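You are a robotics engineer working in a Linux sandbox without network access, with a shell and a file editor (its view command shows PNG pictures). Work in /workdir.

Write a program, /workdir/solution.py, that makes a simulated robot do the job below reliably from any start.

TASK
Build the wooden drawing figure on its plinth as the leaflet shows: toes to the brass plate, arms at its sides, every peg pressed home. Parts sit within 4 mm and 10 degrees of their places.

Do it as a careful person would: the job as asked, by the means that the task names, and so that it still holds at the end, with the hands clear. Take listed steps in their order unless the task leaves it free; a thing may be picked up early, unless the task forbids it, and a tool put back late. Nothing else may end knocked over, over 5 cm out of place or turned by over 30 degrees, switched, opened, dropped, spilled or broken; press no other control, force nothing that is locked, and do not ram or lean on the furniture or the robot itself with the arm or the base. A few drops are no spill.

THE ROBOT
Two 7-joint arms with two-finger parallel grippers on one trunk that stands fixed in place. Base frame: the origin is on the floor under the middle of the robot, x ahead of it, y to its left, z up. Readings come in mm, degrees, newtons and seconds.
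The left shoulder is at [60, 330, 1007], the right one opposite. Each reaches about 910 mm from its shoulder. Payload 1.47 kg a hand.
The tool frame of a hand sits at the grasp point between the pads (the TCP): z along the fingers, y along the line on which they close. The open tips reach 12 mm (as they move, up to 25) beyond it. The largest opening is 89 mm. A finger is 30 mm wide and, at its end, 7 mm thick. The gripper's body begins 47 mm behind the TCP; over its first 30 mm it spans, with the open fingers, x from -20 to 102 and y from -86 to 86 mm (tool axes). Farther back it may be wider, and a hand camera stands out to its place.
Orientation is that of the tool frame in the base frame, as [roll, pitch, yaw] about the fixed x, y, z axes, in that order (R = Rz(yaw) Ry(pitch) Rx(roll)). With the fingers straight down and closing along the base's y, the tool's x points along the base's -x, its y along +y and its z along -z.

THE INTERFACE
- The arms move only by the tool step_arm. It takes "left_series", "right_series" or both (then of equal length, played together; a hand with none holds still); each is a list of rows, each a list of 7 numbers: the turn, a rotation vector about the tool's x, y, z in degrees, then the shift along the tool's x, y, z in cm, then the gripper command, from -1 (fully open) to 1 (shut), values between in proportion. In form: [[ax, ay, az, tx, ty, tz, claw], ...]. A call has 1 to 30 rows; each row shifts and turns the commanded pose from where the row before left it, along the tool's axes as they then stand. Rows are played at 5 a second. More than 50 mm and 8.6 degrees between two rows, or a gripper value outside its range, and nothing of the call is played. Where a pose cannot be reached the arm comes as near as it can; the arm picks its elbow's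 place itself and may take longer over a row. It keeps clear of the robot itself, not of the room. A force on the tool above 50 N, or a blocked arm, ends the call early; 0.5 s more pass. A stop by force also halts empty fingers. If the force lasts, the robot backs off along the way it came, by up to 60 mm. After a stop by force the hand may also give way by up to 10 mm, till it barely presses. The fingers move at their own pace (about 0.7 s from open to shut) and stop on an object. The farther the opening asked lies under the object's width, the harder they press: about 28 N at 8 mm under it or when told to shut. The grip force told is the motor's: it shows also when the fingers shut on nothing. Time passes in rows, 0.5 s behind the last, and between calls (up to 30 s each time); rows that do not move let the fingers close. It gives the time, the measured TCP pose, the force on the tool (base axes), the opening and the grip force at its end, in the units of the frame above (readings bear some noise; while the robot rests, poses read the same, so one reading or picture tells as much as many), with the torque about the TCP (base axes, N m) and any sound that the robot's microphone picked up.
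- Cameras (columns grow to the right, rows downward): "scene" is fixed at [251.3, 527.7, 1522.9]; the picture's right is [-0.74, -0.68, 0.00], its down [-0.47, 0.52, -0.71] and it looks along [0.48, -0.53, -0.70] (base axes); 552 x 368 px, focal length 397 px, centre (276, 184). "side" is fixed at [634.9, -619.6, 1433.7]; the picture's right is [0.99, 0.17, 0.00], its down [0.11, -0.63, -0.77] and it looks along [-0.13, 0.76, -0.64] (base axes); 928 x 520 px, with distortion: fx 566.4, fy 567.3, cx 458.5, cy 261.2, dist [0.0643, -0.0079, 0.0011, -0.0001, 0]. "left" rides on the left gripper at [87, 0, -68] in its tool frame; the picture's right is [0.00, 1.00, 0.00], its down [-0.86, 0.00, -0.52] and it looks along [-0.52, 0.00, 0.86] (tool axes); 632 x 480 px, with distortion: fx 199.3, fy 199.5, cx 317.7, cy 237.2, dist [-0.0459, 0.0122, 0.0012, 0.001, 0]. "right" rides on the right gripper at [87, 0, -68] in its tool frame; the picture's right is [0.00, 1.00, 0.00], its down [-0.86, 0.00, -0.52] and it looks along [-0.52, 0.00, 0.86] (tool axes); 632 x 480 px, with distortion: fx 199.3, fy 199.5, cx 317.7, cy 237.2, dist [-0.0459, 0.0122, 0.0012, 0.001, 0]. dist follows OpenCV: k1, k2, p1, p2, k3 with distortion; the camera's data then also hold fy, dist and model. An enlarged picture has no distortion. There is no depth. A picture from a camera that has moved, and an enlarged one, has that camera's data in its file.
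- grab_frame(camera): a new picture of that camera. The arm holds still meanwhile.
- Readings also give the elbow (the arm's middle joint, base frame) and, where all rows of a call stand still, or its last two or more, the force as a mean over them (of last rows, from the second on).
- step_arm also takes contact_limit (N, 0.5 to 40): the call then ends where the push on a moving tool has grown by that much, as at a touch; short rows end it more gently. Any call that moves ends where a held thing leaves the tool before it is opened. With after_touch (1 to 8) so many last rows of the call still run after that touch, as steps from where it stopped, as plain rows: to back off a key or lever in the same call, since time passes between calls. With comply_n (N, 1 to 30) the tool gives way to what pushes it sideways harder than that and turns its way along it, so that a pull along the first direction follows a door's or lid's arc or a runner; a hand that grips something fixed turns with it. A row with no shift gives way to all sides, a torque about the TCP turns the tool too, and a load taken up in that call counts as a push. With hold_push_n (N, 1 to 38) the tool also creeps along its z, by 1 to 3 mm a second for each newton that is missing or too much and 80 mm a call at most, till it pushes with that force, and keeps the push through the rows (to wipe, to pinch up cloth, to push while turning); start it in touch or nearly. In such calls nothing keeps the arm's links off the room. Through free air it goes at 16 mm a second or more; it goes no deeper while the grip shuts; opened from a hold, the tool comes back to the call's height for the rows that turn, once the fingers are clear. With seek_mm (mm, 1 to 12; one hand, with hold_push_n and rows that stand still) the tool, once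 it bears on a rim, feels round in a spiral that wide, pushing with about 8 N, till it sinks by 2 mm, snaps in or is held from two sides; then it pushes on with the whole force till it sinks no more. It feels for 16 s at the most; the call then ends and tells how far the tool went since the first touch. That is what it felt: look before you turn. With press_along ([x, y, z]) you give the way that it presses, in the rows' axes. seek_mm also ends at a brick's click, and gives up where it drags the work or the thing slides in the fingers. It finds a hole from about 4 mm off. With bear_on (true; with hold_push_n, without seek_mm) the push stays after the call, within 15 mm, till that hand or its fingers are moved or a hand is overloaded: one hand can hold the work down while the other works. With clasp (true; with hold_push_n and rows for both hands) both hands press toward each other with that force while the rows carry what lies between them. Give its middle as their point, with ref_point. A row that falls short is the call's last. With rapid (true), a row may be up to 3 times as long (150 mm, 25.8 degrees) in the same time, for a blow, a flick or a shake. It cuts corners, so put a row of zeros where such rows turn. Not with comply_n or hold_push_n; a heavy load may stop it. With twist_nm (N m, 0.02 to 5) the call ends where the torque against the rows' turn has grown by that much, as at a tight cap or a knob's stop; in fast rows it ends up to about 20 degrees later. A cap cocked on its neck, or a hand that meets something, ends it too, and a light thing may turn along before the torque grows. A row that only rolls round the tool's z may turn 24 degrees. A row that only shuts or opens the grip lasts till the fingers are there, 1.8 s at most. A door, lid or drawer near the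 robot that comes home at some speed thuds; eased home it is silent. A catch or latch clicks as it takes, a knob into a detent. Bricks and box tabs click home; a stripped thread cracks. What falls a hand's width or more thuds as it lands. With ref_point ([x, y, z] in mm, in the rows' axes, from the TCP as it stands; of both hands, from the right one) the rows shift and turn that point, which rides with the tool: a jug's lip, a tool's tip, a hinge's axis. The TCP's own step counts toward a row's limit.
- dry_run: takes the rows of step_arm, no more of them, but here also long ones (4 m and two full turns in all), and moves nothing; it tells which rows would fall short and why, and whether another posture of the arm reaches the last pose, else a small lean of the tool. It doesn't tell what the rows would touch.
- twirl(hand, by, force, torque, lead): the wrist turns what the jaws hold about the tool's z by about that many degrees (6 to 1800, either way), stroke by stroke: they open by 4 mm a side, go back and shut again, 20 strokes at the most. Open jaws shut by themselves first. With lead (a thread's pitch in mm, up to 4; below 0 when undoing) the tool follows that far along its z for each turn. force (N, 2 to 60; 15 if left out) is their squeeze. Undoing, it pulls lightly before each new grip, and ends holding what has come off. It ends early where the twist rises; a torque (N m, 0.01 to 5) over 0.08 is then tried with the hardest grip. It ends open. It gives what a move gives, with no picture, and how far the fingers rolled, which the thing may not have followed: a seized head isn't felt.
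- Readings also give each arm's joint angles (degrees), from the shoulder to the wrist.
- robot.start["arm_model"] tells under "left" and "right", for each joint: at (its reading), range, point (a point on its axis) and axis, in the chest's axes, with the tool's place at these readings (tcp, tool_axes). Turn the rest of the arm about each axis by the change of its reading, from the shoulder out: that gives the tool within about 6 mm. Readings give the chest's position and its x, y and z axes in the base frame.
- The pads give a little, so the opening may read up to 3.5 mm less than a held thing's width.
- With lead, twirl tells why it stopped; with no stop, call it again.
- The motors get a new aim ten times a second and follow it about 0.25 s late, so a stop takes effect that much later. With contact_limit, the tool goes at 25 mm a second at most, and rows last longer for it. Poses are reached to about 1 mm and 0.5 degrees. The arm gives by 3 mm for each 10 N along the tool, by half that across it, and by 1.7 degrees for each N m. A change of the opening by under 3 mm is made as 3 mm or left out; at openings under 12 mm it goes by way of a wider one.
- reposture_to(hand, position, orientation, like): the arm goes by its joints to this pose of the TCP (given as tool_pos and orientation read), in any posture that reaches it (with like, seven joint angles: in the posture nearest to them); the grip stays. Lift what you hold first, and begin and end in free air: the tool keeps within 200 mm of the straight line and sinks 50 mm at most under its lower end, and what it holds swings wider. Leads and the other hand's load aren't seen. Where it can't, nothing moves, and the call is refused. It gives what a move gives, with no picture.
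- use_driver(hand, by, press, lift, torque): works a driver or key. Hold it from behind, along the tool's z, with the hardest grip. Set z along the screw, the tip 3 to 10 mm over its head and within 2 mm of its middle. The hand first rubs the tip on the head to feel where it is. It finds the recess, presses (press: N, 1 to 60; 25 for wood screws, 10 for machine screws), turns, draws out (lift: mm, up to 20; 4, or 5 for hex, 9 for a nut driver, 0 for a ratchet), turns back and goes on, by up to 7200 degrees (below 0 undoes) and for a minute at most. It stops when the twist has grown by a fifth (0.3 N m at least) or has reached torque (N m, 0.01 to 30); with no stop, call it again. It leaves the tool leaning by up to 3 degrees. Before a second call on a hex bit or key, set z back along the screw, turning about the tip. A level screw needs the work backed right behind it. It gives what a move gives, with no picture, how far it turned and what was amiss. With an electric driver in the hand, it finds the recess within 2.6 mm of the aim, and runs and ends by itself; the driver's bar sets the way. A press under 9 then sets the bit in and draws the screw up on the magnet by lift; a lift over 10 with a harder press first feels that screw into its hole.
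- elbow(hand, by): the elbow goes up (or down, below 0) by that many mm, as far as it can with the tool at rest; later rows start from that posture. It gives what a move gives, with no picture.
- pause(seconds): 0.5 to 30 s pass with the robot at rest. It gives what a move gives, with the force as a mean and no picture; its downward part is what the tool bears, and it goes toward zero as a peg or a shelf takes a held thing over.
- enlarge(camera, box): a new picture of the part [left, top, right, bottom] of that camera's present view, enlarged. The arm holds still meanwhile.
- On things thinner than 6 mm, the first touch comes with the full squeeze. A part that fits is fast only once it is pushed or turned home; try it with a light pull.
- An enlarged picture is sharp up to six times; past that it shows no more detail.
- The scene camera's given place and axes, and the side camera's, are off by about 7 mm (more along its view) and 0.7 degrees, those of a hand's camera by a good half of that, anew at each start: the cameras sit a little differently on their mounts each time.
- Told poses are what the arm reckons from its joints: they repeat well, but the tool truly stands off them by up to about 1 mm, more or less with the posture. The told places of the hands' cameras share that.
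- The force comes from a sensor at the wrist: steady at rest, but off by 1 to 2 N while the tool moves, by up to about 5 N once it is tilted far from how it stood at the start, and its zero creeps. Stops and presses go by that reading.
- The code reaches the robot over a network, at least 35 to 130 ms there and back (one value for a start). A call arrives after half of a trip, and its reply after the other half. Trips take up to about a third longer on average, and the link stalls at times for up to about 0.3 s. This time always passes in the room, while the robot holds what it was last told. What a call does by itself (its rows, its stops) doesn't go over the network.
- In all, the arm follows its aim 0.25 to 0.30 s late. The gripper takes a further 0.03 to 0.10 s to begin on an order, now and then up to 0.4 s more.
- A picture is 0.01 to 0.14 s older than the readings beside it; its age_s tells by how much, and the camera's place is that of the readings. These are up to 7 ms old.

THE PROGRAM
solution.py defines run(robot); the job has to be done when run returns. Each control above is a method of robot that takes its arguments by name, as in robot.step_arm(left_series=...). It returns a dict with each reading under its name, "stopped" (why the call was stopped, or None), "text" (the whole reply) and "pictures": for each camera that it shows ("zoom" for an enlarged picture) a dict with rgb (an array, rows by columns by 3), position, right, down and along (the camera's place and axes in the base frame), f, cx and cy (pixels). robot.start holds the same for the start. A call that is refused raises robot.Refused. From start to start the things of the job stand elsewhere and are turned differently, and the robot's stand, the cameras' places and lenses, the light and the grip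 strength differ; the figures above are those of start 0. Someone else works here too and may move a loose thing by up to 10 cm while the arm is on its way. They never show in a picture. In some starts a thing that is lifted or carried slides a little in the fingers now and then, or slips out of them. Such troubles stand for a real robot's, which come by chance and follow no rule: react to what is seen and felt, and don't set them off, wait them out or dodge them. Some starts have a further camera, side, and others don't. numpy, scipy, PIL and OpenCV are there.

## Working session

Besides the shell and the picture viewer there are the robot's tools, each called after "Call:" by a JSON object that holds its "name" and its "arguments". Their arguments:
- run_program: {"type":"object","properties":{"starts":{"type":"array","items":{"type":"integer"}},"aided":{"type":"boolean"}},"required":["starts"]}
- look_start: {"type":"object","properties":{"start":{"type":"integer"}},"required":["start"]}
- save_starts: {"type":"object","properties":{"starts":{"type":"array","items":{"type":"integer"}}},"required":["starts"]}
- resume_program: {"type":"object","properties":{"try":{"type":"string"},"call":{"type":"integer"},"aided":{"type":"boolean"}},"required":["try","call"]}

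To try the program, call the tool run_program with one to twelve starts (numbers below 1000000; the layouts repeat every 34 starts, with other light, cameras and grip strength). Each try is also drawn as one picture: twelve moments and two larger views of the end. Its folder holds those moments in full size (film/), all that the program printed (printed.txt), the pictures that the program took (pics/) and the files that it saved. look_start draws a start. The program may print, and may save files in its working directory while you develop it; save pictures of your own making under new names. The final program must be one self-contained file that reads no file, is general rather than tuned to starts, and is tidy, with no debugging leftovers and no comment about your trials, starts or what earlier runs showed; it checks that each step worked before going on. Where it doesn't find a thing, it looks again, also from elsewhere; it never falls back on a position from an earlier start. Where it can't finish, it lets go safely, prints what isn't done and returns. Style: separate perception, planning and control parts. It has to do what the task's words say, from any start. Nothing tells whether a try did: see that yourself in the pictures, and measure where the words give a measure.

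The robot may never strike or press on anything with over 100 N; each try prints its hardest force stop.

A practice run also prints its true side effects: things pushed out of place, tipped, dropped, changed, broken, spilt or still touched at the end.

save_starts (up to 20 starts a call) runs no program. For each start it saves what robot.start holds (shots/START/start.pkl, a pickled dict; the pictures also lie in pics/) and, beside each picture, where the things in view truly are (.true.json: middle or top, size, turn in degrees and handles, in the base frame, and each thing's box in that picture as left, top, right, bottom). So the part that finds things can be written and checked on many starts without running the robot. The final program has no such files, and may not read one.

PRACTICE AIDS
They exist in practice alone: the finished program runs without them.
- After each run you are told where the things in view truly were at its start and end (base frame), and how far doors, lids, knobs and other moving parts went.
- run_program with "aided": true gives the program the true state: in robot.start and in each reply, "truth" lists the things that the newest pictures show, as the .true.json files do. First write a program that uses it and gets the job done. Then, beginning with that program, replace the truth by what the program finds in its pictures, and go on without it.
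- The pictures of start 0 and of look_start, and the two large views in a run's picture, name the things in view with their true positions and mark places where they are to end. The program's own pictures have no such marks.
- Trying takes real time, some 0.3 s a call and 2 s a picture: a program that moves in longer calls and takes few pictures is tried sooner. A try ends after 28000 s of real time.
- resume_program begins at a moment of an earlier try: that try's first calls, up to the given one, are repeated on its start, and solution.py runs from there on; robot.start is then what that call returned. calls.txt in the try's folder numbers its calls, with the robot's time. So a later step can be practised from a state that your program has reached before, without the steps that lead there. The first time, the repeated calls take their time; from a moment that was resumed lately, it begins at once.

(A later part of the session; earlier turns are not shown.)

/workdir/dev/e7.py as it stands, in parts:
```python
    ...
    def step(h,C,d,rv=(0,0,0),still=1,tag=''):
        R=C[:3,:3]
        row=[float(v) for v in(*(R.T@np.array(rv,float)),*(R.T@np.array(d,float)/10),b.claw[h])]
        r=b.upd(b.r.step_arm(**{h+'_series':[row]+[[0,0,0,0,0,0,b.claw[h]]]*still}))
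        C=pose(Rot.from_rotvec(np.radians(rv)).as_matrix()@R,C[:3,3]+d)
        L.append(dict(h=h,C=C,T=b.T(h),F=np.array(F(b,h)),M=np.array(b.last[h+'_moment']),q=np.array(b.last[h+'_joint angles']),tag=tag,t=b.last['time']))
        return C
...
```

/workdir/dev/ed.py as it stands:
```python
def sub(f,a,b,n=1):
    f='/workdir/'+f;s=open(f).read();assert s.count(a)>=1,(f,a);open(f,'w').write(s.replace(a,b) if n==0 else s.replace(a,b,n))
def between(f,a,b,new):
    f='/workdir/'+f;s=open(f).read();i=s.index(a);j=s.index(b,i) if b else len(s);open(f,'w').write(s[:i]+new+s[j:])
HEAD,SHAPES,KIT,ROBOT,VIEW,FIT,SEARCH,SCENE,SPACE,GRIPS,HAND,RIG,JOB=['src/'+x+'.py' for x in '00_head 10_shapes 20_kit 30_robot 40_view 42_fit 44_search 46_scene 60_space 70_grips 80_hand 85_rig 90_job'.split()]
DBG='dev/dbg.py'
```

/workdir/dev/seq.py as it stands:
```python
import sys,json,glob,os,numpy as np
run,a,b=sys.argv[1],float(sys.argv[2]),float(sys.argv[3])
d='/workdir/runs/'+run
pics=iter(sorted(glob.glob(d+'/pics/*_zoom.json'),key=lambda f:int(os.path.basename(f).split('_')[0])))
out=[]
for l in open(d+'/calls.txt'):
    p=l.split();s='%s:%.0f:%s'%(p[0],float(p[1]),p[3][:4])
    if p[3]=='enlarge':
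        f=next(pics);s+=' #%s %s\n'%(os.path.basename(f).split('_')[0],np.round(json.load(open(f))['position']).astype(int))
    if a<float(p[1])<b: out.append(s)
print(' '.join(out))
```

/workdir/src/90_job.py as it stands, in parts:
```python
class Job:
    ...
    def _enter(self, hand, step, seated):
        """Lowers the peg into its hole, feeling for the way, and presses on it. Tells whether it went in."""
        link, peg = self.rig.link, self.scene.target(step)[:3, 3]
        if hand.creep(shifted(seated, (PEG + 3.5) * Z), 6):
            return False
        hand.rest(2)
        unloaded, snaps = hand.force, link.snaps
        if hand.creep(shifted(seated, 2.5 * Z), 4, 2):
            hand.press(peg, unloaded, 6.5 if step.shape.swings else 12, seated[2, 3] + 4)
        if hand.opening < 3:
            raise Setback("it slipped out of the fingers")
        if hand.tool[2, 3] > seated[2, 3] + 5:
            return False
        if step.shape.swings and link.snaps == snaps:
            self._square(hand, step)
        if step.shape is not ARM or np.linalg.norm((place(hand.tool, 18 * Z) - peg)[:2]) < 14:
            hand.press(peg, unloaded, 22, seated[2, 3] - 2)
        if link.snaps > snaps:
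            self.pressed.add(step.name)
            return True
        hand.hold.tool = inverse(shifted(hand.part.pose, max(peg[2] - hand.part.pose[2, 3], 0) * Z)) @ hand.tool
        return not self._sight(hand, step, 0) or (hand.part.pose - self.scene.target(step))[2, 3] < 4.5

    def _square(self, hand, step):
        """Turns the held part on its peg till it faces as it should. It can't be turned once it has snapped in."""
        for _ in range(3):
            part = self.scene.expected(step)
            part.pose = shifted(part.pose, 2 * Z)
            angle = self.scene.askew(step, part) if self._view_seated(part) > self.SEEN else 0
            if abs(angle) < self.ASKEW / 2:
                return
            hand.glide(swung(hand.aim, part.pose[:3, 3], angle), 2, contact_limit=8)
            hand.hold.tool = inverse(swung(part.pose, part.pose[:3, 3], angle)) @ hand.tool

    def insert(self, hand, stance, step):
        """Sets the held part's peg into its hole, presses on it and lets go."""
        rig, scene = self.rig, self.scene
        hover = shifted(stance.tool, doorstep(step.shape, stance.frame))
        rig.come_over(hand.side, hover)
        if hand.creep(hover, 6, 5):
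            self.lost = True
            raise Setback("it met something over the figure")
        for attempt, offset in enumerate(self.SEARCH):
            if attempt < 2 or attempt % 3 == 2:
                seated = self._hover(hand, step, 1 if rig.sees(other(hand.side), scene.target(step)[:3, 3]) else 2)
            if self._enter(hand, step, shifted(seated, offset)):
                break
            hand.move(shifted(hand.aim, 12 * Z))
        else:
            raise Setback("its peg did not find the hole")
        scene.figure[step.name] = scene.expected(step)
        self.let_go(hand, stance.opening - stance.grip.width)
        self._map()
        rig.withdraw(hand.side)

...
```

```bash
cd /workdir; python3 - <<'E'
exec(open('/workdir/dev/ed.py').read())
sub(JOB,'''        if step.shape.swings and link.snaps == snaps:
            self._square(hand, step)
''','')
between(JOB,'    def _square(self','    def insert(self','')
E
sed -n 318,345p src/90_job.py; grep -n "_square\|_view_seated\|ASKEW" src/*.py dev/dbg.py
```

```text
                raise Setback("it met something over its place")
        raise Setback("it can't be lined up with its hole")

    def _enter(self, hand, step, seated):
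        """Lowers the peg into its hole, feeling for the way, and presses on it. Tells whether it went in."""
        link, peg = self.rig.link, self.scene.target(step)[:3, 3]
        if hand.creep(shifted(seated, (PEG + 3.5) * Z), 6):
            return False
        hand.rest(2)
        unloaded, snaps = hand.force, link.snaps
        if hand.creep(shifted(seated, 2.5 * Z), 4, 2):
            hand.press(peg, unloaded, 6.5 if step.shape.swings else 12, seated[2, 3] + 4)
        if hand.opening < 3:
            raise Setback("it slipped out of the fingers")
        if hand.tool[2, 3] > seated[2, 3] + 5:
            return False
        if step.shape is not ARM or np.linalg.norm((place(hand.tool, 18 * Z) - peg)[:2]) < 14:
            hand.press(peg, unloaded, 22, seated[2, 3] - 2)
        if link.snaps > snaps:
            self.pressed.add(step.name)
            return True
        hand.hold.tool = inverse(shifted(hand.part.pose, max(peg[2] - hand.part.pose[2, 3], 0) * Z)) @ hand.tool
        return not self._sight(hand, step, 0) or (hand.part.pose - self.scene.target(step))[2, 3] < 4.5

    def insert(self, hand, stance, step):
        """Sets the held part's peg into its hole, presses on it and lets go."""
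        rig, scene = self.rig, self.scene
        hover = shifted(stance.tool, doorstep(step.shape, stance.frame))
src/90_job.py:9:    ASKEW = 6.0  # the angle from which a part is turned straight
src/90_job.py:57:        if abs(self.scene.askew(step, self.scene.figure[step.name])) > self.ASKEW:
src/90_job.py:363:    def _view_seated(self, part):
src/90_job.py:378:        if self._view_seated(part) < 0.3 and step.name not in self.pressed:
```

```bash
cd /workdir; cat src/*.py > solution.py; cp solution.py final/v3.py; python3 -c "import solution" && python3 -m pyflakes solution.py 2>&1 | head; wc -l solution.py
```

```text
python3.13: No module named pyflakes
2741 solution.py
```

Call:
{"name": "run_program", "arguments": {"starts": [3001,3002,3003,3004,3005,3006,3007,3008,3009,3010,3011,3012]}}

```text
start 3001: the program ran to its end; ended at 3702 s after 2717 calls; force stops 0; side effects: fig shin r on the floor; picture: runs/053_start3001/film.png
truly, at the start (base frame, mm): figure plinth middle [674.0, -11.0, 749.0], turned 16.0 degrees; wooden pelvis middle [665.0, -160.0, 770.0], turned -90.0 degrees; wooden arm middle [731.0, -170.0, 840.0], turned 90.0 degrees; wooden arm middle [731.0, -230.0, 840.0], turned -90.0 degrees; wooden foot middle [605.0, 237.0, 764.0], turned -93.0 degrees; wooden shin middle [764.0, 274.0, 749.0], turned -149.0 degrees; wooden thigh middle [719.0, 230.0, 786.0], turned -93.0 degrees; wooden foot middle [600.0, 157.0, 764.0], turned -93.0 degrees; wooden shin middle [562.0, 284.0, 749.0], turned 158.0 degrees; wooden thigh middle [691.0, 296.0, 752.0], turned 52.0 degrees; waist ball middle [532.0, -139.0, 754.0], turned 30.0 degrees; wooden chest piece middle [669.0, -298.0, 765.0], turned 176.0 degrees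; wooden neck middle [570.0, -291.0, 747.0], turned 82.0 degrees; wooden head middle [607.0, -255.0, 771.0], turned -90.0 degrees; leg board middle [662.0, 194.0, 748.0], turned -93.0 degrees
truly, at the end (base frame, mm): figure plinth middle [674.0, -11.0, 749.0], turned 16.0 degrees; wooden pelvis middle [665.0, -160.0, 770.0], turned -90.0 degrees; wooden arm middle [731.0, -170.0, 840.0], turned 90.0 degrees; wooden arm middle [731.0, -230.0, 840.0], turned -90.0 degrees; wooden foot middle [692.0, -17.0, 765.0], turned 15.0 degrees; wooden shin middle [689.0, -6.0, 808.0], turned 88.0 degrees; wooden thigh middle [634.0, 399.0, 752.0], turned 97.0 degrees; wooden foot middle [661.0, -25.0, 765.0], turned 16.0 degrees; wooden shin middle [546.0, 33.0, 9.0], turned 35.0 degrees; wooden thigh middle [936.0, 414.0, 752.0], turned -88.0 degrees; waist ball middle [532.0, -139.0, 754.0], turned 30.0 degrees; wooden chest piece middle [669.0, -298.0, 765.0], turned 176.0 degrees; wooden neck middle [570.0, -291.0, 747.0], turned 82.0 degrees; wooden head middle [607.0, -255.0, 771.0], turned -90.0 degrees
shin: it is not where it was seen
shin: the fingers met something on their way down
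shin: there is no way to take it
shin: the fingers met something on their way down
shin: it was not found
shin: it was not found
shin: it was not found
shin: it was not found
shin: it was not found
Not done. right shin: not pressed into its place; left thigh: not pressed into its place; right thigh: not pressed into its place; pelvis: not pressed into its place; waist ball: not pressed into its place; chest: not pressed into its place; neck: not pressed into its place; left arm: not pressed into its place; right arm: not pressed into its place; head: not pressed into its place.

start 3002: the program ran to its end; ended at 1600 s after 1236 calls; force stops 0; side effects: none; picture: runs/053_start3002/film.png
truly, at the start (base frame, mm): figure plinth middle [646.0, -21.0, 749.0], turned -122.0 degrees; wooden pelvis middle [615.0, -160.0, 770.0], turned -90.0 degrees; wooden arm middle [681.0, -170.0, 840.0], turned 90.0 degrees; wooden arm middle [681.0, -230.0, 840.0], turned -90.0 degrees; wooden foot middle [556.0, 220.0, 764.0], turned -90.0 degrees; wooden shin middle [515.0, 262.0, 749.0], turned 130.0 degrees; wooden thigh middle [670.0, 220.0, 786.0], turned -90.0 degrees; wooden foot middle [556.0, 140.0, 764.0], turned -90.0 degrees; wooden shin middle [531.0, 82.0, 749.0], turned -142.0 degrees; wooden thigh middle [615.0, 140.0, 786.0], turned -90.0 degrees; waist ball middle [557.0, -145.0, 763.0], turned -90.0 degrees; wooden chest piece middle [650.0, -307.0, 756.0], turned -83.0 degrees; wooden neck middle [557.0, -200.0, 760.0], turned -90.0 degrees; wooden head middle [557.0, -255.0, 771.0], turned -90.0 degrees; trunk board middle [615.0, -200.0, 821.0], turned -90.0 degrees; leg board middle [615.0, 180.0, 748.0], turned -90.0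 degrees
truly, at the end (base frame, mm): figure plinth middle [646.0, -21.0, 749.0], turned -122.0 degrees; wooden pelvis middle [646.0, -21.0, 923.0], turned 58.0 degrees; wooden arm middle [662.0, 4.0, 956.0], turned 58.0 degrees; wooden arm middle [631.0, -47.0, 956.0], turned -122.0 degrees; wooden foot middle [645.0, -2.0, 765.0], turned -121.0 degrees; wooden shin middle [654.0, -7.0, 808.0], turned 166.0 degrees; wooden thigh middle [637.0, -35.0, 873.0], turned -17.0 degrees; wooden foot middle [628.0, -29.0, 765.0], turned -121.0 degrees; wooden shin middle [637.0, -35.0, 808.0], turned 179.0 degrees; wooden thigh middle [654.0, -7.0, 873.0], turned -106.0 degrees; waist ball middle [646.0, -21.0, 950.0], turned 75.0 degrees; wooden chest piece middle [646.0, -21.0, 991.0], turned 59.0 degrees; wooden neck middle [646.0, -21.0, 1022.0], turned -92.0 degrees; wooden head middle [646.0, -21.0, 1048.0], turned -65.0 degrees
foot: the left hand was held up: stopped in row 3 (left hand): the held thing left the tool; the commanded pose is now the measured one
shin: the left hand was held up: stopped in row 3 (left hand): the held thing left the tool; the commanded pose is now the measured one
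The figure is built.

start 3003: the program ran to its end; ended at 1879 s after 1417 calls; force stops 0; side effects: none; picture: runs/053_start3003/film.png
truly, at the start (base frame, mm): figure plinth middle [713.0, 33.0, 749.0], turned -87.0 degrees; wooden pelvis middle [650.0, -109.0, 770.0], turned -93.0 degrees; wooden arm middle [715.0, -123.0, 840.0], turned 87.0 degrees; wooden arm middle [712.0, -182.0, 840.0], turned -93.0 degrees; wooden foot middle [657.0, 341.0, 749.0], turned 73.0 degrees; wooden shin middle [706.0, 356.0, 749.0], turned 87.0 degrees; wooden thigh middle [707.0, 287.0, 786.0], turned -85.0 degrees; wooden foot middle [532.0, 308.0, 749.0], turned 140.0 degrees; wooden shin middle [609.0, 130.0, 749.0], turned -84.0 degrees; wooden thigh middle [660.0, 202.0, 786.0], turned -85.0 degrees; waist ball middle [574.0, -46.0, 751.0], turned 129.0 degrees; wooden chest piece middle [637.0, -253.0, 764.0], turned -5.0 degrees; wooden neck middle [552.0, -100.0, 747.0], turned -115.0 degrees; wooden head middle [587.0, -201.0, 771.0], turned -93.0 degrees; trunk board middle [648.0, -149.0, 821.0], turned -93.0 degrees
truly, at the end (base frame, mm): figure plinth middle [713.0, 33.0, 749.0], turned -87.0 degrees; wooden pelvis middle [713.0, 33.0, 923.0], turned -87.0 degrees; wooden arm middle [711.0, 63.0, 956.0], turned 94.0 degrees; wooden arm middle [714.0, 3.0, 956.0], turned -88.0 degrees; wooden foot middle [701.0, 48.0, 765.0], turned -86.0 degrees; wooden shin middle [714.0, 17.0, 808.0], turned 78.0 degrees; wooden thigh middle [712.0, 49.0, 873.0], turned -131.0 degrees; wooden foot middle [703.0, 16.0, 765.0], turned -87.0 degrees; wooden shin middle [712.0, 49.0, 808.0], turned 122.0 degrees; wooden thigh middle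 [713.0, 17.0, 873.0], turned -101.0 degrees; waist ball middle [713.0, 33.0, 950.0], turned 79.0 degrees; wooden chest piece middle [713.0, 33.0, 991.0], turned 94.0 degrees; wooden neck middle [712.0, 33.0, 1022.0], turned -134.0 degrees; wooden head middle [712.0, 33.0, 1048.0], turned -79.0 degrees
foot: there is no way to take it
foot: the fingers did not take it as planned
The figure is built.

start 3004: the program ran to its end; ended at 1613 s after 1263 calls; force stops 0; side effects: none; picture: runs/053_start3004/film.png
truly, at the start (base frame, mm): figure plinth middle [693.0, 40.0, 749.0], turned -159.0 degrees; wooden pelvis middle [715.0, -110.0, 770.0], turned -90.0 degrees; wooden arm middle [781.0, -120.0, 840.0], turned 90.0 degrees; wooden arm middle [781.0, -180.0, 840.0], turned -90.0 degrees; wooden foot middle [634.0, 346.0, 749.0], turned 52.0 degrees; wooden shin middle [698.0, 279.0, 785.0], turned -85.0 degrees; wooden thigh middle [753.0, 285.0, 786.0], turned -85.0 degrees; wooden foot middle [604.0, 206.0, 749.0], turned -42.0 degrees; wooden shin middle [634.0, 136.0, 749.0], turned -64.0 degrees; wooden thigh middle [594.0, 294.0, 752.0], turned 164.0 degrees; waist ball middle [657.0, -95.0, 763.0], turned -90.0 degrees; wooden chest piece middle [802.0, -264.0, 755.0], turned -105.0 degrees; wooden neck middle [615.0, -166.0, 747.0], turned -99.0 degrees; wooden head middle [657.0, -205.0, 771.0], turned -90.0 degrees; trunk board middle [715.0, -150.0, 821.0], turned -90.0 degrees
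truly, at the end (base frame, mm): figure plinth middle [693.0, 40.0, 749.0], turned -159.0 degrees; wooden pelvis middle [693.0, 40.0, 923.0], turned -159.0 degrees; wooden arm middle [721.0, 51.0, 956.0], turned 22.0 degrees; wooden arm middle [665.0, 29.0, 956.0], turned -159.0 degrees; wooden foot middle [704.0, 55.0, 765.0], turned -159.0 degrees; wooden shin middle [708.0, 45.0, 808.0], turned -98.0 degrees; wooden thigh middle [708.0, 45.0, 873.0], turned -99.0 degrees; wooden foot middle [674.0, 44.0, 765.0], turned -159.0 degrees; wooden shin middle [678.0, 34.0, 808.0], turned 126.0 degrees; wooden thigh middle [678.0, 34.0, 873.0], turned 54.0 degrees; waist ball middle [693.0, 40.0, 950.0], turned -114.0 degrees; wooden chest piece middle [693.0, 40.0, 991.0], turned 21.0 degrees; wooden neck middle [693.0, 40.0, 1022.0], turned -130.0 degrees; wooden head middle [692.0, 40.0, 1048.0], turned -72.0 degrees
The figure is built.

start 3005: the program ran to its end; ended at 1424 s after 1123 calls; force stops 0; side effects: none; picture: runs/053_start3005/film.png
truly, at the start (base frame, mm): figure plinth middle [650.0, -65.0, 749.0], turned 152.0 degrees; wooden pelvis middle [665.0, -210.0, 770.0], turned -90.0 degrees; wooden arm middle [731.0, -220.0, 840.0], turned 90.0 degrees; wooden arm middle [731.0, -280.0, 840.0], turned -90.0 degrees; wooden foot middle [646.0, 245.0, 749.0], turned -42.0 degrees; wooden shin middle [579.0, 226.0, 749.0], turned -130.0 degrees; wooden thigh middle [720.0, 170.0, 786.0], turned -90.0 degrees; wooden foot middle [712.0, 235.0, 749.0], turned 59.0 degrees; wooden shin middle [720.0, 90.0, 785.0], turned -90.0 degrees; wooden thigh middle [665.0, 90.0, 786.0], turned -90.0 degrees; waist ball middle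 [607.0, -195.0, 763.0], turned -90.0 degrees; wooden chest piece middle [676.0, -305.0, 771.0], turned 60.0 degrees; wooden neck middle [618.0, -351.0, 747.0], turned 177.0 degrees; wooden head middle [607.0, -305.0, 771.0], turned -90.0 degrees; trunk board middle [665.0, -250.0, 821.0], turned -90.0 degrees; leg board middle [665.0, 130.0, 748.0], turned -90.0 degrees
truly, at the end (base frame, mm): figure plinth middle [650.0, -65.0, 749.0], turned 152.0 degrees; wooden pelvis middle [650.0, -65.0, 923.0], turned -29.0 degrees; wooden arm middle [676.0, -80.0, 956.0], turned -28.0 degrees; wooden arm middle [624.0, -51.0, 956.0], turned 152.0 degrees; wooden foot middle [669.0, -63.0, 765.0], turned 153.0 degrees; wooden shin middle [636.0, -57.0, 808.0], turned 141.0 degrees; wooden thigh middle [636.0, -57.0, 873.0], turned -74.0 degrees; wooden foot middle [641.0, -48.0, 765.0], turned 152.0 degrees; wooden shin middle [664.0, -73.0, 808.0], turned -117.0 degrees; wooden thigh middle [664.0, -73.0, 873.0], turned -104.0 degrees; waist ball middle [650.0, -65.0, 950.0], turned -28.0 degrees; wooden chest piece middle [650.0, -65.0, 991.0], turned 152.0 degrees; wooden neck middle [650.0, -65.0, 1022.0], turned -105.0 degrees; wooden head middle [650.0, -65.0, 1048.0], turned -75.0 degrees
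The figure is built.

start 3006: the program ran to its end; ended at 1233 s after 990 calls; force stops 0; side effects: none; picture: runs/053_start3006/film.png
truly, at the start (base frame, mm): figure plinth middle [609.0, -38.0, 749.0], turned -165.0 degrees; wooden pelvis middle [625.0, -173.0, 770.0], turned -86.0 degrees; wooden arm middle [691.0, -178.0, 840.0], turned 94.0 degrees; wooden arm middle [696.0, -237.0, 840.0], turned -86.0 degrees; wooden foot middle [551.0, 227.0, 764.0], turned -94.0 degrees; wooden shin middle [610.0, 223.0, 785.0], turned -94.0 degrees; wooden thigh middle [665.0, 220.0, 786.0], turned -94.0 degrees; wooden foot middle [546.0, 147.0, 764.0], turned -94.0 degrees; wooden shin middle [660.0, 140.0, 785.0], turned -94.0 degrees; wooden thigh middle [605.0, 143.0, 786.0], turned -94.0 degrees; waist ball middle [566.0, -162.0, 763.0], turned -86.0 degrees; wooden chest piece middle [631.0, -257.0, 784.0], turned -86.0 degrees; wooden neck middle [570.0, -217.0, 760.0], turned -86.0 degrees; wooden head middle [574.0, -272.0, 771.0], turned -86.0 degrees; leg board middle [607.0, 183.0, 748.0], turned -94.0 degrees; figure leaflet middle [832.0, 180.0, 873.0], turned -90.0 degrees
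truly, at the end (base frame, mm): figure plinth middle [609.0, -38.0, 749.0], turned -165.0 degrees; wooden pelvis middle [609.0, -38.0, 923.0], turned 15.0 degrees; wooden arm middle [638.0, -31.0, 956.0], turned 14.0 degrees; wooden arm middle [580.0, -46.0, 956.0], turned -165.0 degrees; wooden foot middle [621.0, -24.0, 765.0], turned -164.0 degrees; wooden shin middle [624.0, -34.0, 808.0], turned -121.0 degrees; wooden thigh middle [593.0, -42.0, 873.0], turned -46.0 degrees; wooden foot middle [591.0, -32.0, 765.0], turned -165.0 degrees; wooden shin middle [593.0, -42.0, 808.0], turned -47.0 degrees; wooden thigh middle [625.0, -34.0, 873.0], turned -120.0 degrees; waist ball middle [609.0, -38.0, 950.0], turned -18.0 degrees; wooden chest piece middle [609.0, -38.0, 991.0], turned -165.0 degrees; wooden neck middle [609.0, -38.0, 1022.0], turned 97.0 degrees; wooden head middle [609.0, -38.0, 1048.0], turned 74.0 degrees
head: the right arm was held up: stopped (right hand): the held thing left the tool; the commanded pose is now the measured one
The figure is built.

start 3007: the program ran to its end; ended at 1382 s after 1112 calls; force stops 0; side effects: none; picture: runs/053_start3007/film.png
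truly, at the start (base frame, mm): figure plinth middle [679.0, 13.0, 749.0], turned 1.0 degrees; wooden pelvis middle [654.0, -160.0, 770.0], turned -85.0 degrees; wooden arm middle [720.0, -165.0, 840.0], turned 95.0 degrees; wooden arm middle [725.0, -224.0, 840.0], turned -85.0 degrees; wooden foot middle [563.0, 238.0, 749.0], turned -50.0 degrees; wooden shin middle [665.0, 220.0, 785.0], turned -90.0 degrees; wooden thigh middle [720.0, 220.0, 786.0], turned -90.0 degrees; wooden foot middle [606.0, 140.0, 764.0], turned -90.0 degrees; wooden shin middle [720.0, 140.0, 785.0], turned -90.0 degrees; wooden thigh middle [558.0, 108.0, 752.0], turned 161.0 degrees; waist ball middle [595.0, -150.0, 763.0], turned -85.0 degrees; wooden chest piece middle [728.0, -305.0, 754.0], turned 89.0 degrees; wooden neck middle [599.0, -205.0, 760.0], turned -85.0 degrees; wooden head middle [604.0, -260.0, 771.0], turned -85.0 degrees; leg board middle [665.0, 180.0, 748.0], turned -90.0 degrees
truly, at the end (base frame, mm): figure plinth middle [678.0, 13.0, 749.0], turned 1.0 degrees; wooden pelvis middle [678.0, 13.0, 923.0], turned 2.0 degrees; wooden arm middle [708.0, 14.0, 956.0], turned 1.0 degrees; wooden arm middle [648.0, 13.0, 956.0], turned -179.0 degrees; wooden foot middle [662.0, 2.0, 765.0], turned 1.0 degrees; wooden shin middle [694.0, 13.0, 808.0], turned -104.0 degrees; wooden thigh middle [694.0, 13.0, 873.0], turned -105.0 degrees; wooden foot middle [694.0, 3.0, 765.0], turned -1.0 degrees; wooden shin middle [662.0, 13.0, 808.0], turned -73.0 degrees; wooden thigh middle [662.0, 13.0, 873.0], turned -134.0 degrees; waist ball middle [678.0, 13.0, 950.0], turned -150.0 degrees; wooden chest piece middle [678.0, 13.0, 991.0], turned -179.0 degrees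; wooden neck middle [678.0, 13.0, 1022.0], turned -74.0 degrees; wooden head middle [678.0, 13.0, 1048.0], turned -58.0 degrees
The figure is built.

start 3008: the program ran to its end; ended at 1330 s after 1030 calls; force stops 0; side effects: none; picture: runs/053_start3008/film.png
truly, at the start (base frame, mm): figure plinth middle [695.0, 46.0, 749.0], turned -2.0 degrees; wooden pelvis middle [674.0, -118.0, 770.0], turned -82.0 degrees; wooden arm middle [741.0, -119.0, 840.0], turned 98.0 degrees; wooden arm middle [750.0, -177.0, 840.0], turned -82.0 degrees; wooden foot middle [606.0, 270.0, 764.0], turned -90.0 degrees; wooden shin middle [665.0, 270.0, 785.0], turned -90.0 degrees; wooden thigh middle [720.0, 270.0, 786.0], turned -90.0 degrees; wooden foot middle [570.0, 204.0, 749.0], turned -75.0 degrees; wooden shin middle [720.0, 190.0, 785.0], turned -90.0 degrees; wooden thigh middle [556.0, 310.0, 752.0], turned 168.0 degrees; waist ball middle [615.0, -111.0, 763.0], turned -82.0 degrees; wooden chest piece middle [699.0, -234.0, 771.0], turned -132.0 degrees; wooden neck middle [623.0, -165.0, 760.0], turned -82.0 degrees; wooden head middle [630.0, -220.0, 771.0], turned -82.0 degrees; leg board middle [665.0, 230.0, 748.0], turned -90.0 degrees
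truly, at the end (base frame, mm): figure plinth middle [694.0, 45.0, 749.0], turned -2.0 degrees; wooden pelvis middle [694.0, 45.0, 923.0], turned -2.0 degrees; wooden arm middle [724.0, 44.0, 956.0], turned -1.0 degrees; wooden arm middle [664.0, 46.0, 956.0], turned -179.0 degrees; wooden foot middle [710.0, 34.0, 765.0], turned -2.0 degrees; wooden shin middle [710.0, 45.0, 808.0], turned -120.0 degrees; wooden thigh middle [710.0, 45.0, 873.0], turned -121.0 degrees; wooden foot middle [678.0, 35.0, 765.0], turned 0.0 degrees; wooden shin middle [678.0, 46.0, 808.0], turned -61.0 degrees; wooden thigh middle [678.0, 46.0, 873.0], turned 149.0 degrees; waist ball middle [694.0, 45.0, 950.0], turned -138.0 degrees; wooden chest piece middle [694.0, 45.0, 991.0], turned 178.0 degrees; wooden neck middle [694.0, 45.0, 1022.0], turned -91.0 degrees; wooden head middle [694.0, 45.0, 1048.0], turned -61.0 degrees
The figure is built.

start 3009: the program ran to its end; ended at 1664 s after 1233 calls; force stops 0; side effects: none; picture: runs/053_start3009/film.png
truly, at the start (base frame, mm): figure plinth middle [638.0, 59.0, 749.0], turned 102.0 degrees; wooden pelvis middle [659.0, -124.0, 770.0], turned -88.0 degrees; wooden arm middle [725.0, -133.0, 840.0], turned 92.0 degrees; wooden arm middle [727.0, -192.0, 840.0], turned -88.0 degrees; wooden foot middle [601.0, 278.0, 764.0], turned -89.0 degrees; wooden shin middle [660.0, 279.0, 785.0], turned -89.0 degrees; wooden thigh middle [715.0, 281.0, 786.0], turned -89.0 degrees; wooden foot middle [554.0, 218.0, 749.0], turned 92.0 degrees; wooden shin middle [684.0, 341.0, 749.0], turned 61.0 degrees; wooden thigh middle [662.0, 199.0, 786.0], turned -89.0 degrees; waist ball middle [600.0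, -111.0, 763.0], turned -88.0 degrees; wooden chest piece middle [708.0, -281.0, 754.0], turned -86.0 degrees; wooden neck middle [553.0, -199.0, 747.0], turned 155.0 degrees; wooden head middle [603.0, -221.0, 771.0], turned -88.0 degrees; trunk board middle [660.0, -164.0, 821.0], turned -88.0 degrees
truly, at the end (base frame, mm): figure plinth middle [638.0, 59.0, 749.0], turned 102.0 degrees; wooden pelvis middle [638.0, 59.0, 923.0], turned -77.0 degrees; wooden arm middle [631.0, 88.0, 956.0], turned 103.0 degrees; wooden arm middle [644.0, 30.0, 956.0], turned -78.0 degrees; wooden foot middle [652.0, 46.0, 765.0], turned 102.0 degrees; wooden shin middle [641.0, 43.0, 808.0], turned -122.0 degrees; wooden thigh middle [634.0, 75.0, 873.0], turned 176.0 degrees; wooden foot middle [645.0, 77.0, 765.0], turned 104.0 degrees; wooden shin middle [635.0, 75.0, 808.0], turned 134.0 degrees; wooden thigh middle [641.0, 43.0, 873.0], turned -108.0 degrees; waist ball middle [638.0, 59.0, 950.0], turned -139.0 degrees; wooden chest piece middle [638.0, 59.0, 991.0], turned 103.0 degrees; wooden neck middle [638.0, 59.0, 1022.0], turned 114.0 degrees; wooden head middle [638.0, 59.0, 1048.0], turned -64.0 degrees
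The figure is built.

start 3010: the program ran to its end; ended at 2707 s after 2125 calls; force stops 0; side effects: fig shin l on the floor; picture: runs/053_start3010/film.png
truly, at the start (base frame, mm): figure plinth middle [542.0, -13.0, 749.0], turned -122.0 degrees; wooden pelvis middle [567.0, -164.0, 770.0], turned -95.0 degrees; wooden arm middle [632.0, -180.0, 840.0], turned 85.0 degrees; wooden arm middle [628.0, -239.0, 840.0], turned -95.0 degrees; wooden foot middle [551.0, 300.0, 749.0], turned 22.0 degrees; wooden shin middle [463.0, 214.0, 749.0], turned -165.0 degrees; wooden thigh middle [626.0, 223.0, 786.0], turned -95.0 degrees; wooden foot middle [474.0, 107.0, 749.0], turned -30.0 degrees; wooden shin middle [430.0, 138.0, 749.0], turned -107.0 degrees; wooden thigh middle [564.0, 148.0, 786.0], turned -95.0 degrees; waist ball middle [511.0, -145.0, 763.0], turned -95.0 degrees; wooden chest piece middle [561.0, -249.0, 784.0], turned -95.0 degrees; wooden neck middle [469.0, -177.0, 747.0], turned 111.0 degrees; wooden head middle [502.0, -254.0, 771.0], turned -95.0 degrees; leg board middle [568.0, 188.0, 748.0], turned -95.0 degrees; figure leaflet middle [781.0, 189.0, 873.0], turned -90.0 degrees
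truly, at the end (base frame, mm): figure plinth middle [542.0, -13.0, 749.0], turned -122.0 degrees; wooden pelvis middle [567.0, -164.0, 770.0], turned -95.0 degrees; wooden arm middle [632.0, -180.0, 840.0], turned 85.0 degrees; wooden arm middle [628.0, -239.0, 840.0], turned -95.0 degrees; wooden foot middle [542.0, 7.0, 765.0], turned -123.0 degrees; wooden shin middle [-382.0, 543.0, 9.0], turned -112.0 degrees; wooden thigh middle [626.0, 223.0, 786.0], turned -95.0 degrees; wooden foot middle [525.0, -20.0, 765.0], turned -123.0 degrees; wooden shin middle [551.0, 1.0, 808.0], turned 73.0 degrees; wooden thigh middle [564.0, 148.0, 786.0], turned -95.0 degrees; waist ball middle [511.0, -145.0, 763.0], turned -95.0 degrees; wooden chest piece middle [561.0, -249.0, 784.0], turned -95.0 degrees; wooden neck middle [469.0, -177.0, 747.0], turned 111.0 degrees; wooden head middle [502.0, -254.0, 771.0], turned -95.0 degrees; trunk board middle [564.0, -204.0, 821.0], turned -95.0 degrees
foot: it is not where it was seen
shin: it does not show in the fingers
while recovering: the left arm was held up: stopped (left hand): the held thing left the tool; the commanded pose is now the measured one
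shin: it slipped out of the fingers
shin: it was not found
shin: it was not found
shin: it was not found
shin: it was not found
shin: it was not found
Not done. left shin: not pressed into its place; left thigh: not pressed into its place; right thigh: not pressed into its place; pelvis: not pressed into its place; waist ball: not pressed into its place; chest: not pressed into its place; neck: not pressed into its place; left arm: not pressed into its place; right arm: not pressed into its place; head: not pressed into its place.

start 3011: the program ran to its end; ended at 1468 s after 1121 calls; force stops 0; side effects: none; picture: runs/053_start3011/film.png
truly, at the start (base frame, mm): figure plinth middle [713.0, -86.0, 749.0], turned -93.0 degrees; wooden pelvis middle [665.0, -210.0, 770.0], turned -90.0 degrees; wooden arm middle [731.0, -220.0, 840.0], turned 90.0 degrees; wooden arm middle [731.0, -280.0, 840.0], turned -90.0 degrees; wooden foot middle [606.0, 170.0, 764.0], turned -90.0 degrees; wooden shin middle [580.0, 230.0, 749.0], turned 101.0 degrees; wooden thigh middle [720.0, 170.0, 786.0], turned -90.0 degrees; wooden foot middle [606.0, 90.0, 764.0], turned -90.0 degrees; wooden shin middle [661.0, 246.0, 749.0], turned 87.0 degrees; wooden thigh middle [615.0, 23.0, 752.0], turned -75.0 degrees; waist ball middle [551.0, -144.0, 755.0], turned -179.0 degrees; wooden chest piece middle [711.0, -348.0, 766.0], turned -19.0 degrees; wooden neck middle [562.0, -219.0, 747.0], turned 96.0 degrees; wooden head middle [607.0, -305.0, 771.0], turned -90.0 degrees
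truly, at the end (base frame, mm): figure plinth middle [712.0, -86.0, 749.0], turned -93.0 degrees; wooden pelvis middle [712.0, -86.0, 923.0], turned 87.0 degrees; wooden arm middle [714.0, -56.0, 956.0], turned 86.0 degrees; wooden arm middle [711.0, -115.0, 956.0], turned -93.0 degrees; wooden foot middle [703.0, -69.0, 765.0], turned -93.0 degrees; wooden shin middle [712.0, -102.0, 808.0], turned -153.0 degrees; wooden thigh middle [713.0, -70.0, 873.0], turned -107.0 degrees; wooden foot middle [701.0, -101.0, 765.0], turned -93.0 degrees; wooden shin middle [713.0, -70.0, 808.0], turned -87.0 degrees; wooden thigh middle [712.0, -102.0, 873.0], turned 40.0 degrees; waist ball middle [712.0, -86.0, 950.0], turned 128.0 degrees; wooden chest piece middle [712.0, -86.0, 991.0], turned 87.0 degrees; wooden neck middle [712.0, -86.0, 1022.0], turned 86.0 degrees; wooden head middle [712.0, -86.0, 1048.0], turned -62.0 degrees
The figure is built.

start 3012: the program ran to its end; ended at 1264 s after 1008 calls; force stops 0; side effects: none; picture: runs/053_start3012/film.png
truly, at the start (base frame, mm): figure plinth middle [663.0, -69.0, 749.0], turned -100.0 degrees; wooden pelvis middle [676.0, -207.0, 770.0], turned -92.0 degrees; wooden arm middle [741.0, -220.0, 840.0], turned 88.0 degrees; wooden arm middle [739.0, -279.0, 840.0], turned -92.0 degrees; wooden foot middle [749.0, 242.0, 749.0], turned -46.0 degrees; wooden shin middle [665.0, 170.0, 785.0], turned -90.0 degrees; wooden thigh middle [768.0, 159.0, 752.0], turned -48.0 degrees; wooden foot middle [606.0, 90.0, 764.0], turned -90.0 degrees; wooden shin middle [720.0, 90.0, 785.0], turned -90.0 degrees; wooden thigh middle [667.0, 239.0, 752.0], turned 93.0 degrees; waist ball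 middle [618.0, -190.0, 763.0], turned -92.0 degrees; wooden chest piece middle [693.0, -345.0, 766.0], turned 7.0 degrees; wooden neck middle [616.0, -245.0, 760.0], turned -92.0 degrees; wooden head middle [614.0, -300.0, 771.0], turned -92.0 degrees; trunk board middle [674.0, -247.0, 821.0], turned -92.0 degrees
truly, at the end (base frame, mm): figure plinth middle [663.0, -69.0, 749.0], turned -100.0 degrees; wooden pelvis middle [663.0, -69.0, 923.0], turned 79.0 degrees; wooden arm middle [668.0, -40.0, 956.0], turned 80.0 degrees; wooden arm middle [658.0, -99.0, 956.0], turned -100.0 degrees; wooden foot middle [649.0, -83.0, 765.0], turned -101.0 degrees; wooden shin middle [666.0, -54.0, 808.0], turned -115.0 degrees; wooden thigh middle [660.0, -85.0, 873.0], turned 73.0 degrees; wooden foot middle [655.0, -52.0, 765.0], turned -100.0 degrees; wooden shin middle [660.0, -85.0, 808.0], turned -56.0 degrees; wooden thigh middle [666.0, -54.0, 873.0], turned 20.0 degrees; waist ball middle [663.0, -69.0, 950.0], turned 63.0 degrees; wooden chest piece middle [663.0, -69.0, 991.0], turned 80.0 degrees; wooden neck middle [663.0, -69.0, 1022.0], turned -56.0 degrees; wooden head middle [663.0, -69.0, 1048.0], turned -54.0 degrees
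The figure is built.
```

View /workdir/runs/053_start3001/film.png

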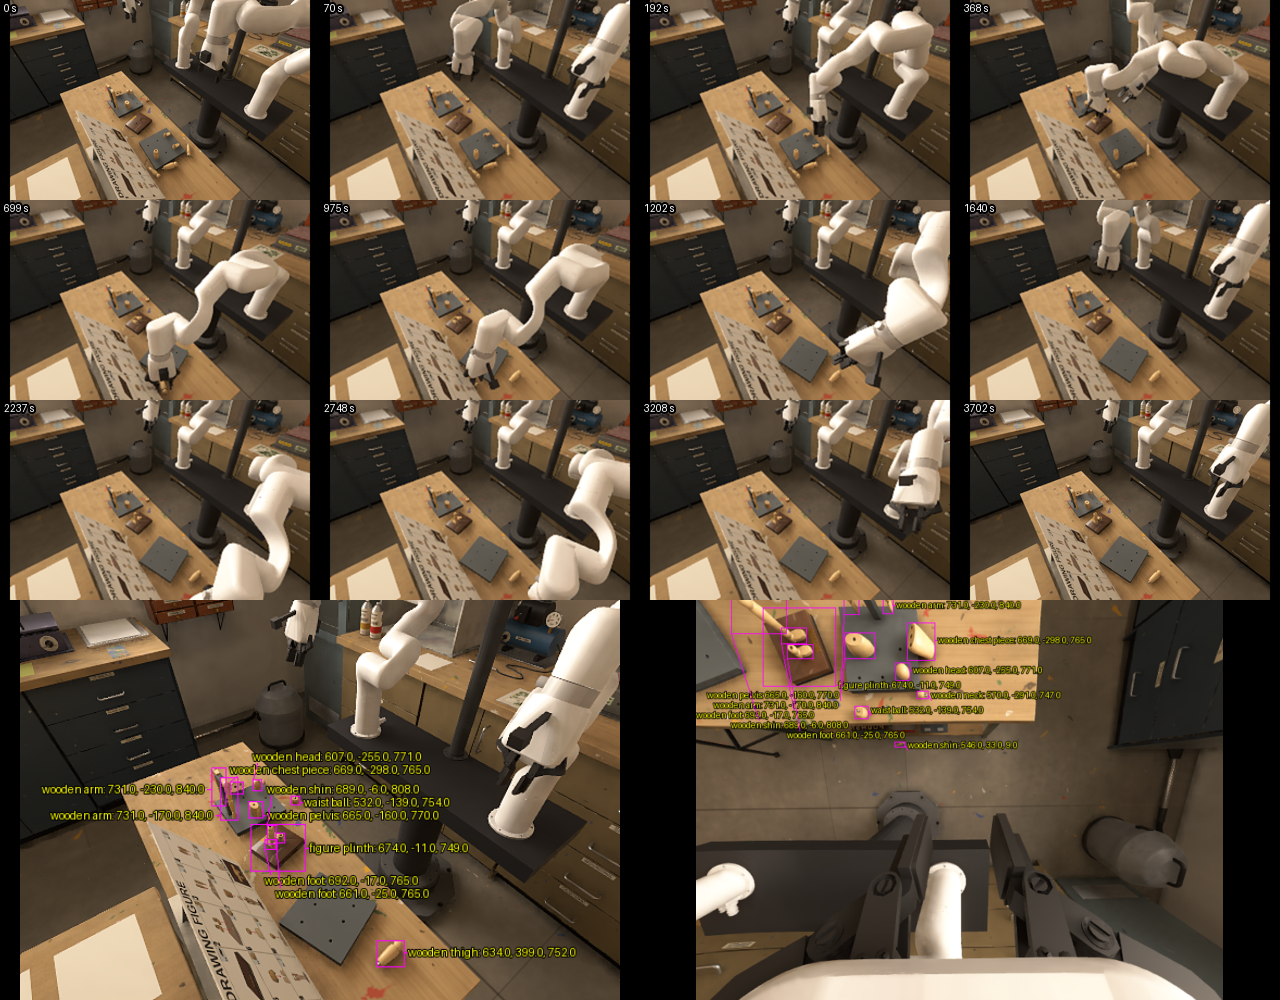

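```bash
cd /workdir; python3 dev/seq.py 053_start3001 380 1150 | sed -E 's/( [0-9]+:[0-9]+:repo)+/ R/g; s/ ([0-9]+):([0-9]+):step/ s\1/g' | cut -c1-220; cat dev/pp.py; cat dev/mk.sh
```

```text
269:381:step s270 s271 s272 s273 s274 s275 s276 s277 s278 s279 s280 281:394:enla #318 [742   9 897]
 282:394:enla #319 [494 120 818]
 s283 R s287 288:405:enla #325 [735 414 826]
 R s300 301:421:enla #339 [813 312 911]
 R s305 306:426:enla #344 [669 190 859]
 s307 R s317 318:444:enla #357 [ 422   64 1039]
 R s327 328:457:enla #368 [ 598  102 1080]
 R s333 334:464:enla #374 [ 640  335 1081]
 R s340 341:472:enla #381 [ 442  431 1080]
 R s350 351:485:enla #392 [ 424  -95 1078]
 R s359 360:496:enla #401 [ 600  -82 1068]
 R s364 365:501:enla #406 [ 639 -334 1100]
 R s371 372:511:enla #414 [ 452 -432 1062]
 R s383 384:552:enla #427 [692 283 860]
 R s389 390:560:enla #433 [463 200 860]
 R s395 396:568:enla #440 [824 347 913]
 R s402 403:576:enla #447 [638 347 863]
 R s411 412:588:enla #456 [828 339 910]
 R s416 417:593:enla #461 [685 218 860]
 R s430 431:612:enla #476 [ 815 -440  866]
 R s437 438:620:enla #483 [ 773 -680  866]
 R s442 443:626:enla #488 [ 655 -532  861]
 R s450 451:636:enla #497 [ 425 -448  860]
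 s452 R s459 460:649:enla #506 [795 413 934]
 s461 s462 s463 s464 s465 R s474 475:672:enla #522 [824 344 915]
 R s481 482:680:enla #529 [636 344 865]
 s483 R s491 492:695:enla #539 [730 263 872]
 s493 s494 s495 s496 s497 s498 R s504 s505 s506 s507 s508 R s510 511:722:enla #559 [732 398 895]
 R s517 518:730:enla #566 [506 399 865]
 s519 R s527 528:744:enla #577 [ 376   44 1098]
 R s536 537:756:enla #586 [ 602   85 1061]
 R s540 541:760:enla #590 [ 625  369 1066]
 R s546 547:766:enla #596 [ 398  458 1090]
 R s556 557:781:enla #607 [ 418  -25 1102]
 R s565 566:793:enla #616 [ 600  -71 1060]
 R s569 570:799:enla #620 [ 606 -331 1126]
 R s577 578:808:enla #628 [ 437 -413 1030]
 R s589 590:849:enla #641 [812 350 910]
 R s595 596:856:enla #647 [718 188 860]
 R s603 604:866:enla #655 [854 500 902]
 R s608 609:871:enla #660 [811 384 901]
 R s623 624:892:enla #676 [ 892 -427  905]
 R s627 628:897:enla #680 [ 838 -597  907]
 R s632 633:903:enla #685 [ 909 -409  892]
 R s640 641:912:enla #693 [ 823 -697  936]
 R s647 648:924:enla #700 [ 842 -448  860]
 R s653 654:931:enla #707 [ 765 -659  860]
 R s667 668:948:enla #721 [805 599 916]
 R s672 673:955:enla #726 [794 415 867]
 s674 R s678 679:966:enla #732 [772 410 902]
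 s680 s681 s682 s683 R s688 689:982:enla #743 [828 337 910]
 R s693 694:987:enla #748 [684 216 860]
 s695 R s699 700:997:enla #754 [750 253 908]
 s701 s702 s703 s704 s705 706:1007:enla #760 [750 251 917]
 R s711 712:1016:enla #766 [636  87 786]
 R s718 719:1024:enla #773 [ 574 -106  864]
 R s729 730:1038:enla #785 [445  83 915]
 s731 s732 s733 s734 s735 s736 s737 s738 s739 s740 s741 742:1053:enla #797 [633  86 819]
 743:1053:enla #798 [445  83 915]
 s744 R s749 R s758 759:1078:enla #814 [ 436   22 1069]
 R s766 767:1089:enla #823 [ 629   68 1140]
 R s771 772:1094:enla #828 [ 676  318 1122]
 R s777 778:1101:enla #834 [ 442  439 1109]
 R s788 789:1117:enla #845 [ 348  -31 1045]
 R s796 797:1127:enla #853 [ 650   -2 1119]
 R s802 803:1135:enla #859 [ 638 -330 1130]
 R s808 809:1142:enla #866 [ 382 -395 1095]

import sys,cv2,numpy as np
run=sys.argv[1];ims=[]
for n in sys.argv[2:]:
    im=cv2.resize(cv2.imread('/workdir/runs/%s/pics/%03d_zoom.png'%(run,int(n))),(421,320),interpolation=cv2.INTER_AREA);cv2.putText(im,n,(5,22),0,.7,(0,255,255),2);ims.append(im)
while len(ims)%3: ims.append(np.zeros_like(ims[0]))
cv2.imwrite('/tmp/o.png',np.vstack([np.hstack(ims[i:i+3]) for i in range(0,len(ims),3)]))
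#!/bin/bash
cd /workdir; cat src/*.py dev/dbg.py $1 > solution.py; python3 -c "import ast;ast.parse(open('solution.py').read())" && python3 -m pyflakes solution.py 2>/dev/null | head
```

```bash
cd /workdir; python3 dev/pp.py 053_start3001 325 339 506 522 539 559 732 754 760
```

```text
(no output)
```

View /tmp/o.png

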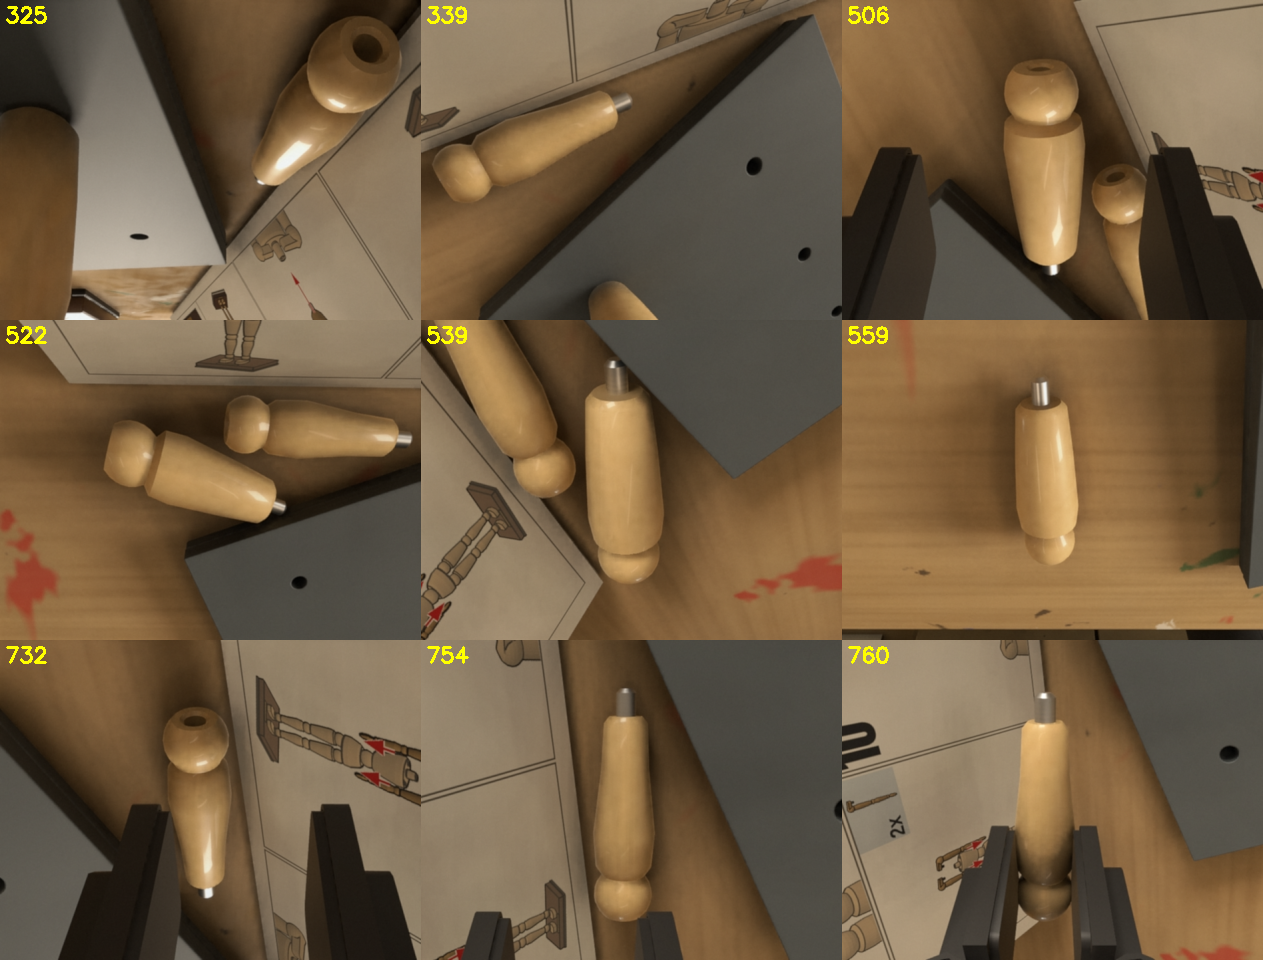

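```bash
cd /workdir; ls runs/053_start3001/film; python3 dev/seq.py 053_start3001 0 385 | sed -E 's/( [0-9]+:[0-9]+:repo)+/ R/g; s/ ([0-9]+):([0-9]+):step/ s\1/g' | cut -c1-160
```

```text
00_0s.png
01_70s.png
02_192s.png
03_368s.png
04_699s.png
05_975s.png
06_1202s.png
07_1640s.png
08_2237s.png
09_2748s.png
10_3208s.png
11_3702s.png
1:2:repo R s14 15:22:enla #018 [ 400   70 1059]
 R s22 23:32:enla #028 [ 669   60 1084]
 R s27 28:38:enla #034 [ 640  320 1085]
 R s35 36:49:enla #044 [ 430  421 1059]
 s37 38:50:enla #046 [ 430  421 1059]
 R s47 48:64:enla #059 [ 400  -71 1060]
 R s55 56:74:enla #068 [ 670  -61 1085]
 R s60 61:79:enla #074 [ 640 -321 1085]
 R s68 69:88:enla #084 [ 431 -421 1060]
 s70 71:90:enla #086 [ 431 -421 1060]
 R s81 82:135:enla #099 [750 296 911]
 R s87 88:142:enla #106 [563 295 862]
 R s100 101:160:enla #121 [ 663 -139  866]
 R s108 109:169:enla #130 [ 434 -224  865]
 R s120 121:185:enla #144 [692 284 860]
 R s126 127:193:enla #151 [464 199 859]
 R s138 139:210:enla #164 [ 669 -294  889]
 R s145 146:218:enla #172 [ 442 -293  860]
 R s158 159:238:enla #186 [812 311 911]
 R s163 164:243:enla #192 [667 191 861]
 R s176 177:260:enla #206 [ 726 -302  927]
 R s184 185:270:enla #215 [ 539 -302  876]
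 s186 R s193 194:284:enla #225 [717 230 872]
 s195 s196 s197 s198 s199 200:293:enla #231 [716 232 864]
 R s206 207:302:enla #239 [664  92 853]
 R s212 213:310:enla #245 [ 729 -226  957]
 R s223 224:323:enla #257 [ 424 -104  831]
 s225 s226 s227 s228 s229 s230 s231 s232 s233 s234 s235 236:337:enla #270 [661  91 871]
 237:337:enla #271 [ 424 -104  831]
 s238 R s245 246:350:enla #281 [608  70 902]
 s247 s248 s249 s250 s251 252:359:enla #287 [609  71 895]
 R s257 258:368:enla #293 [741   5 888]
 259:368:enla #294 [ 424 -104  831]
 R s265 266:376:enla #302 [494 120 818]
 s267 s268 s269 s270 s271 s272
```

```bash
cd /workdir; python3 dev/pp.py 053_start3001 34 44 192 374 381 231 433 447 566
```

```text
(no output)
```

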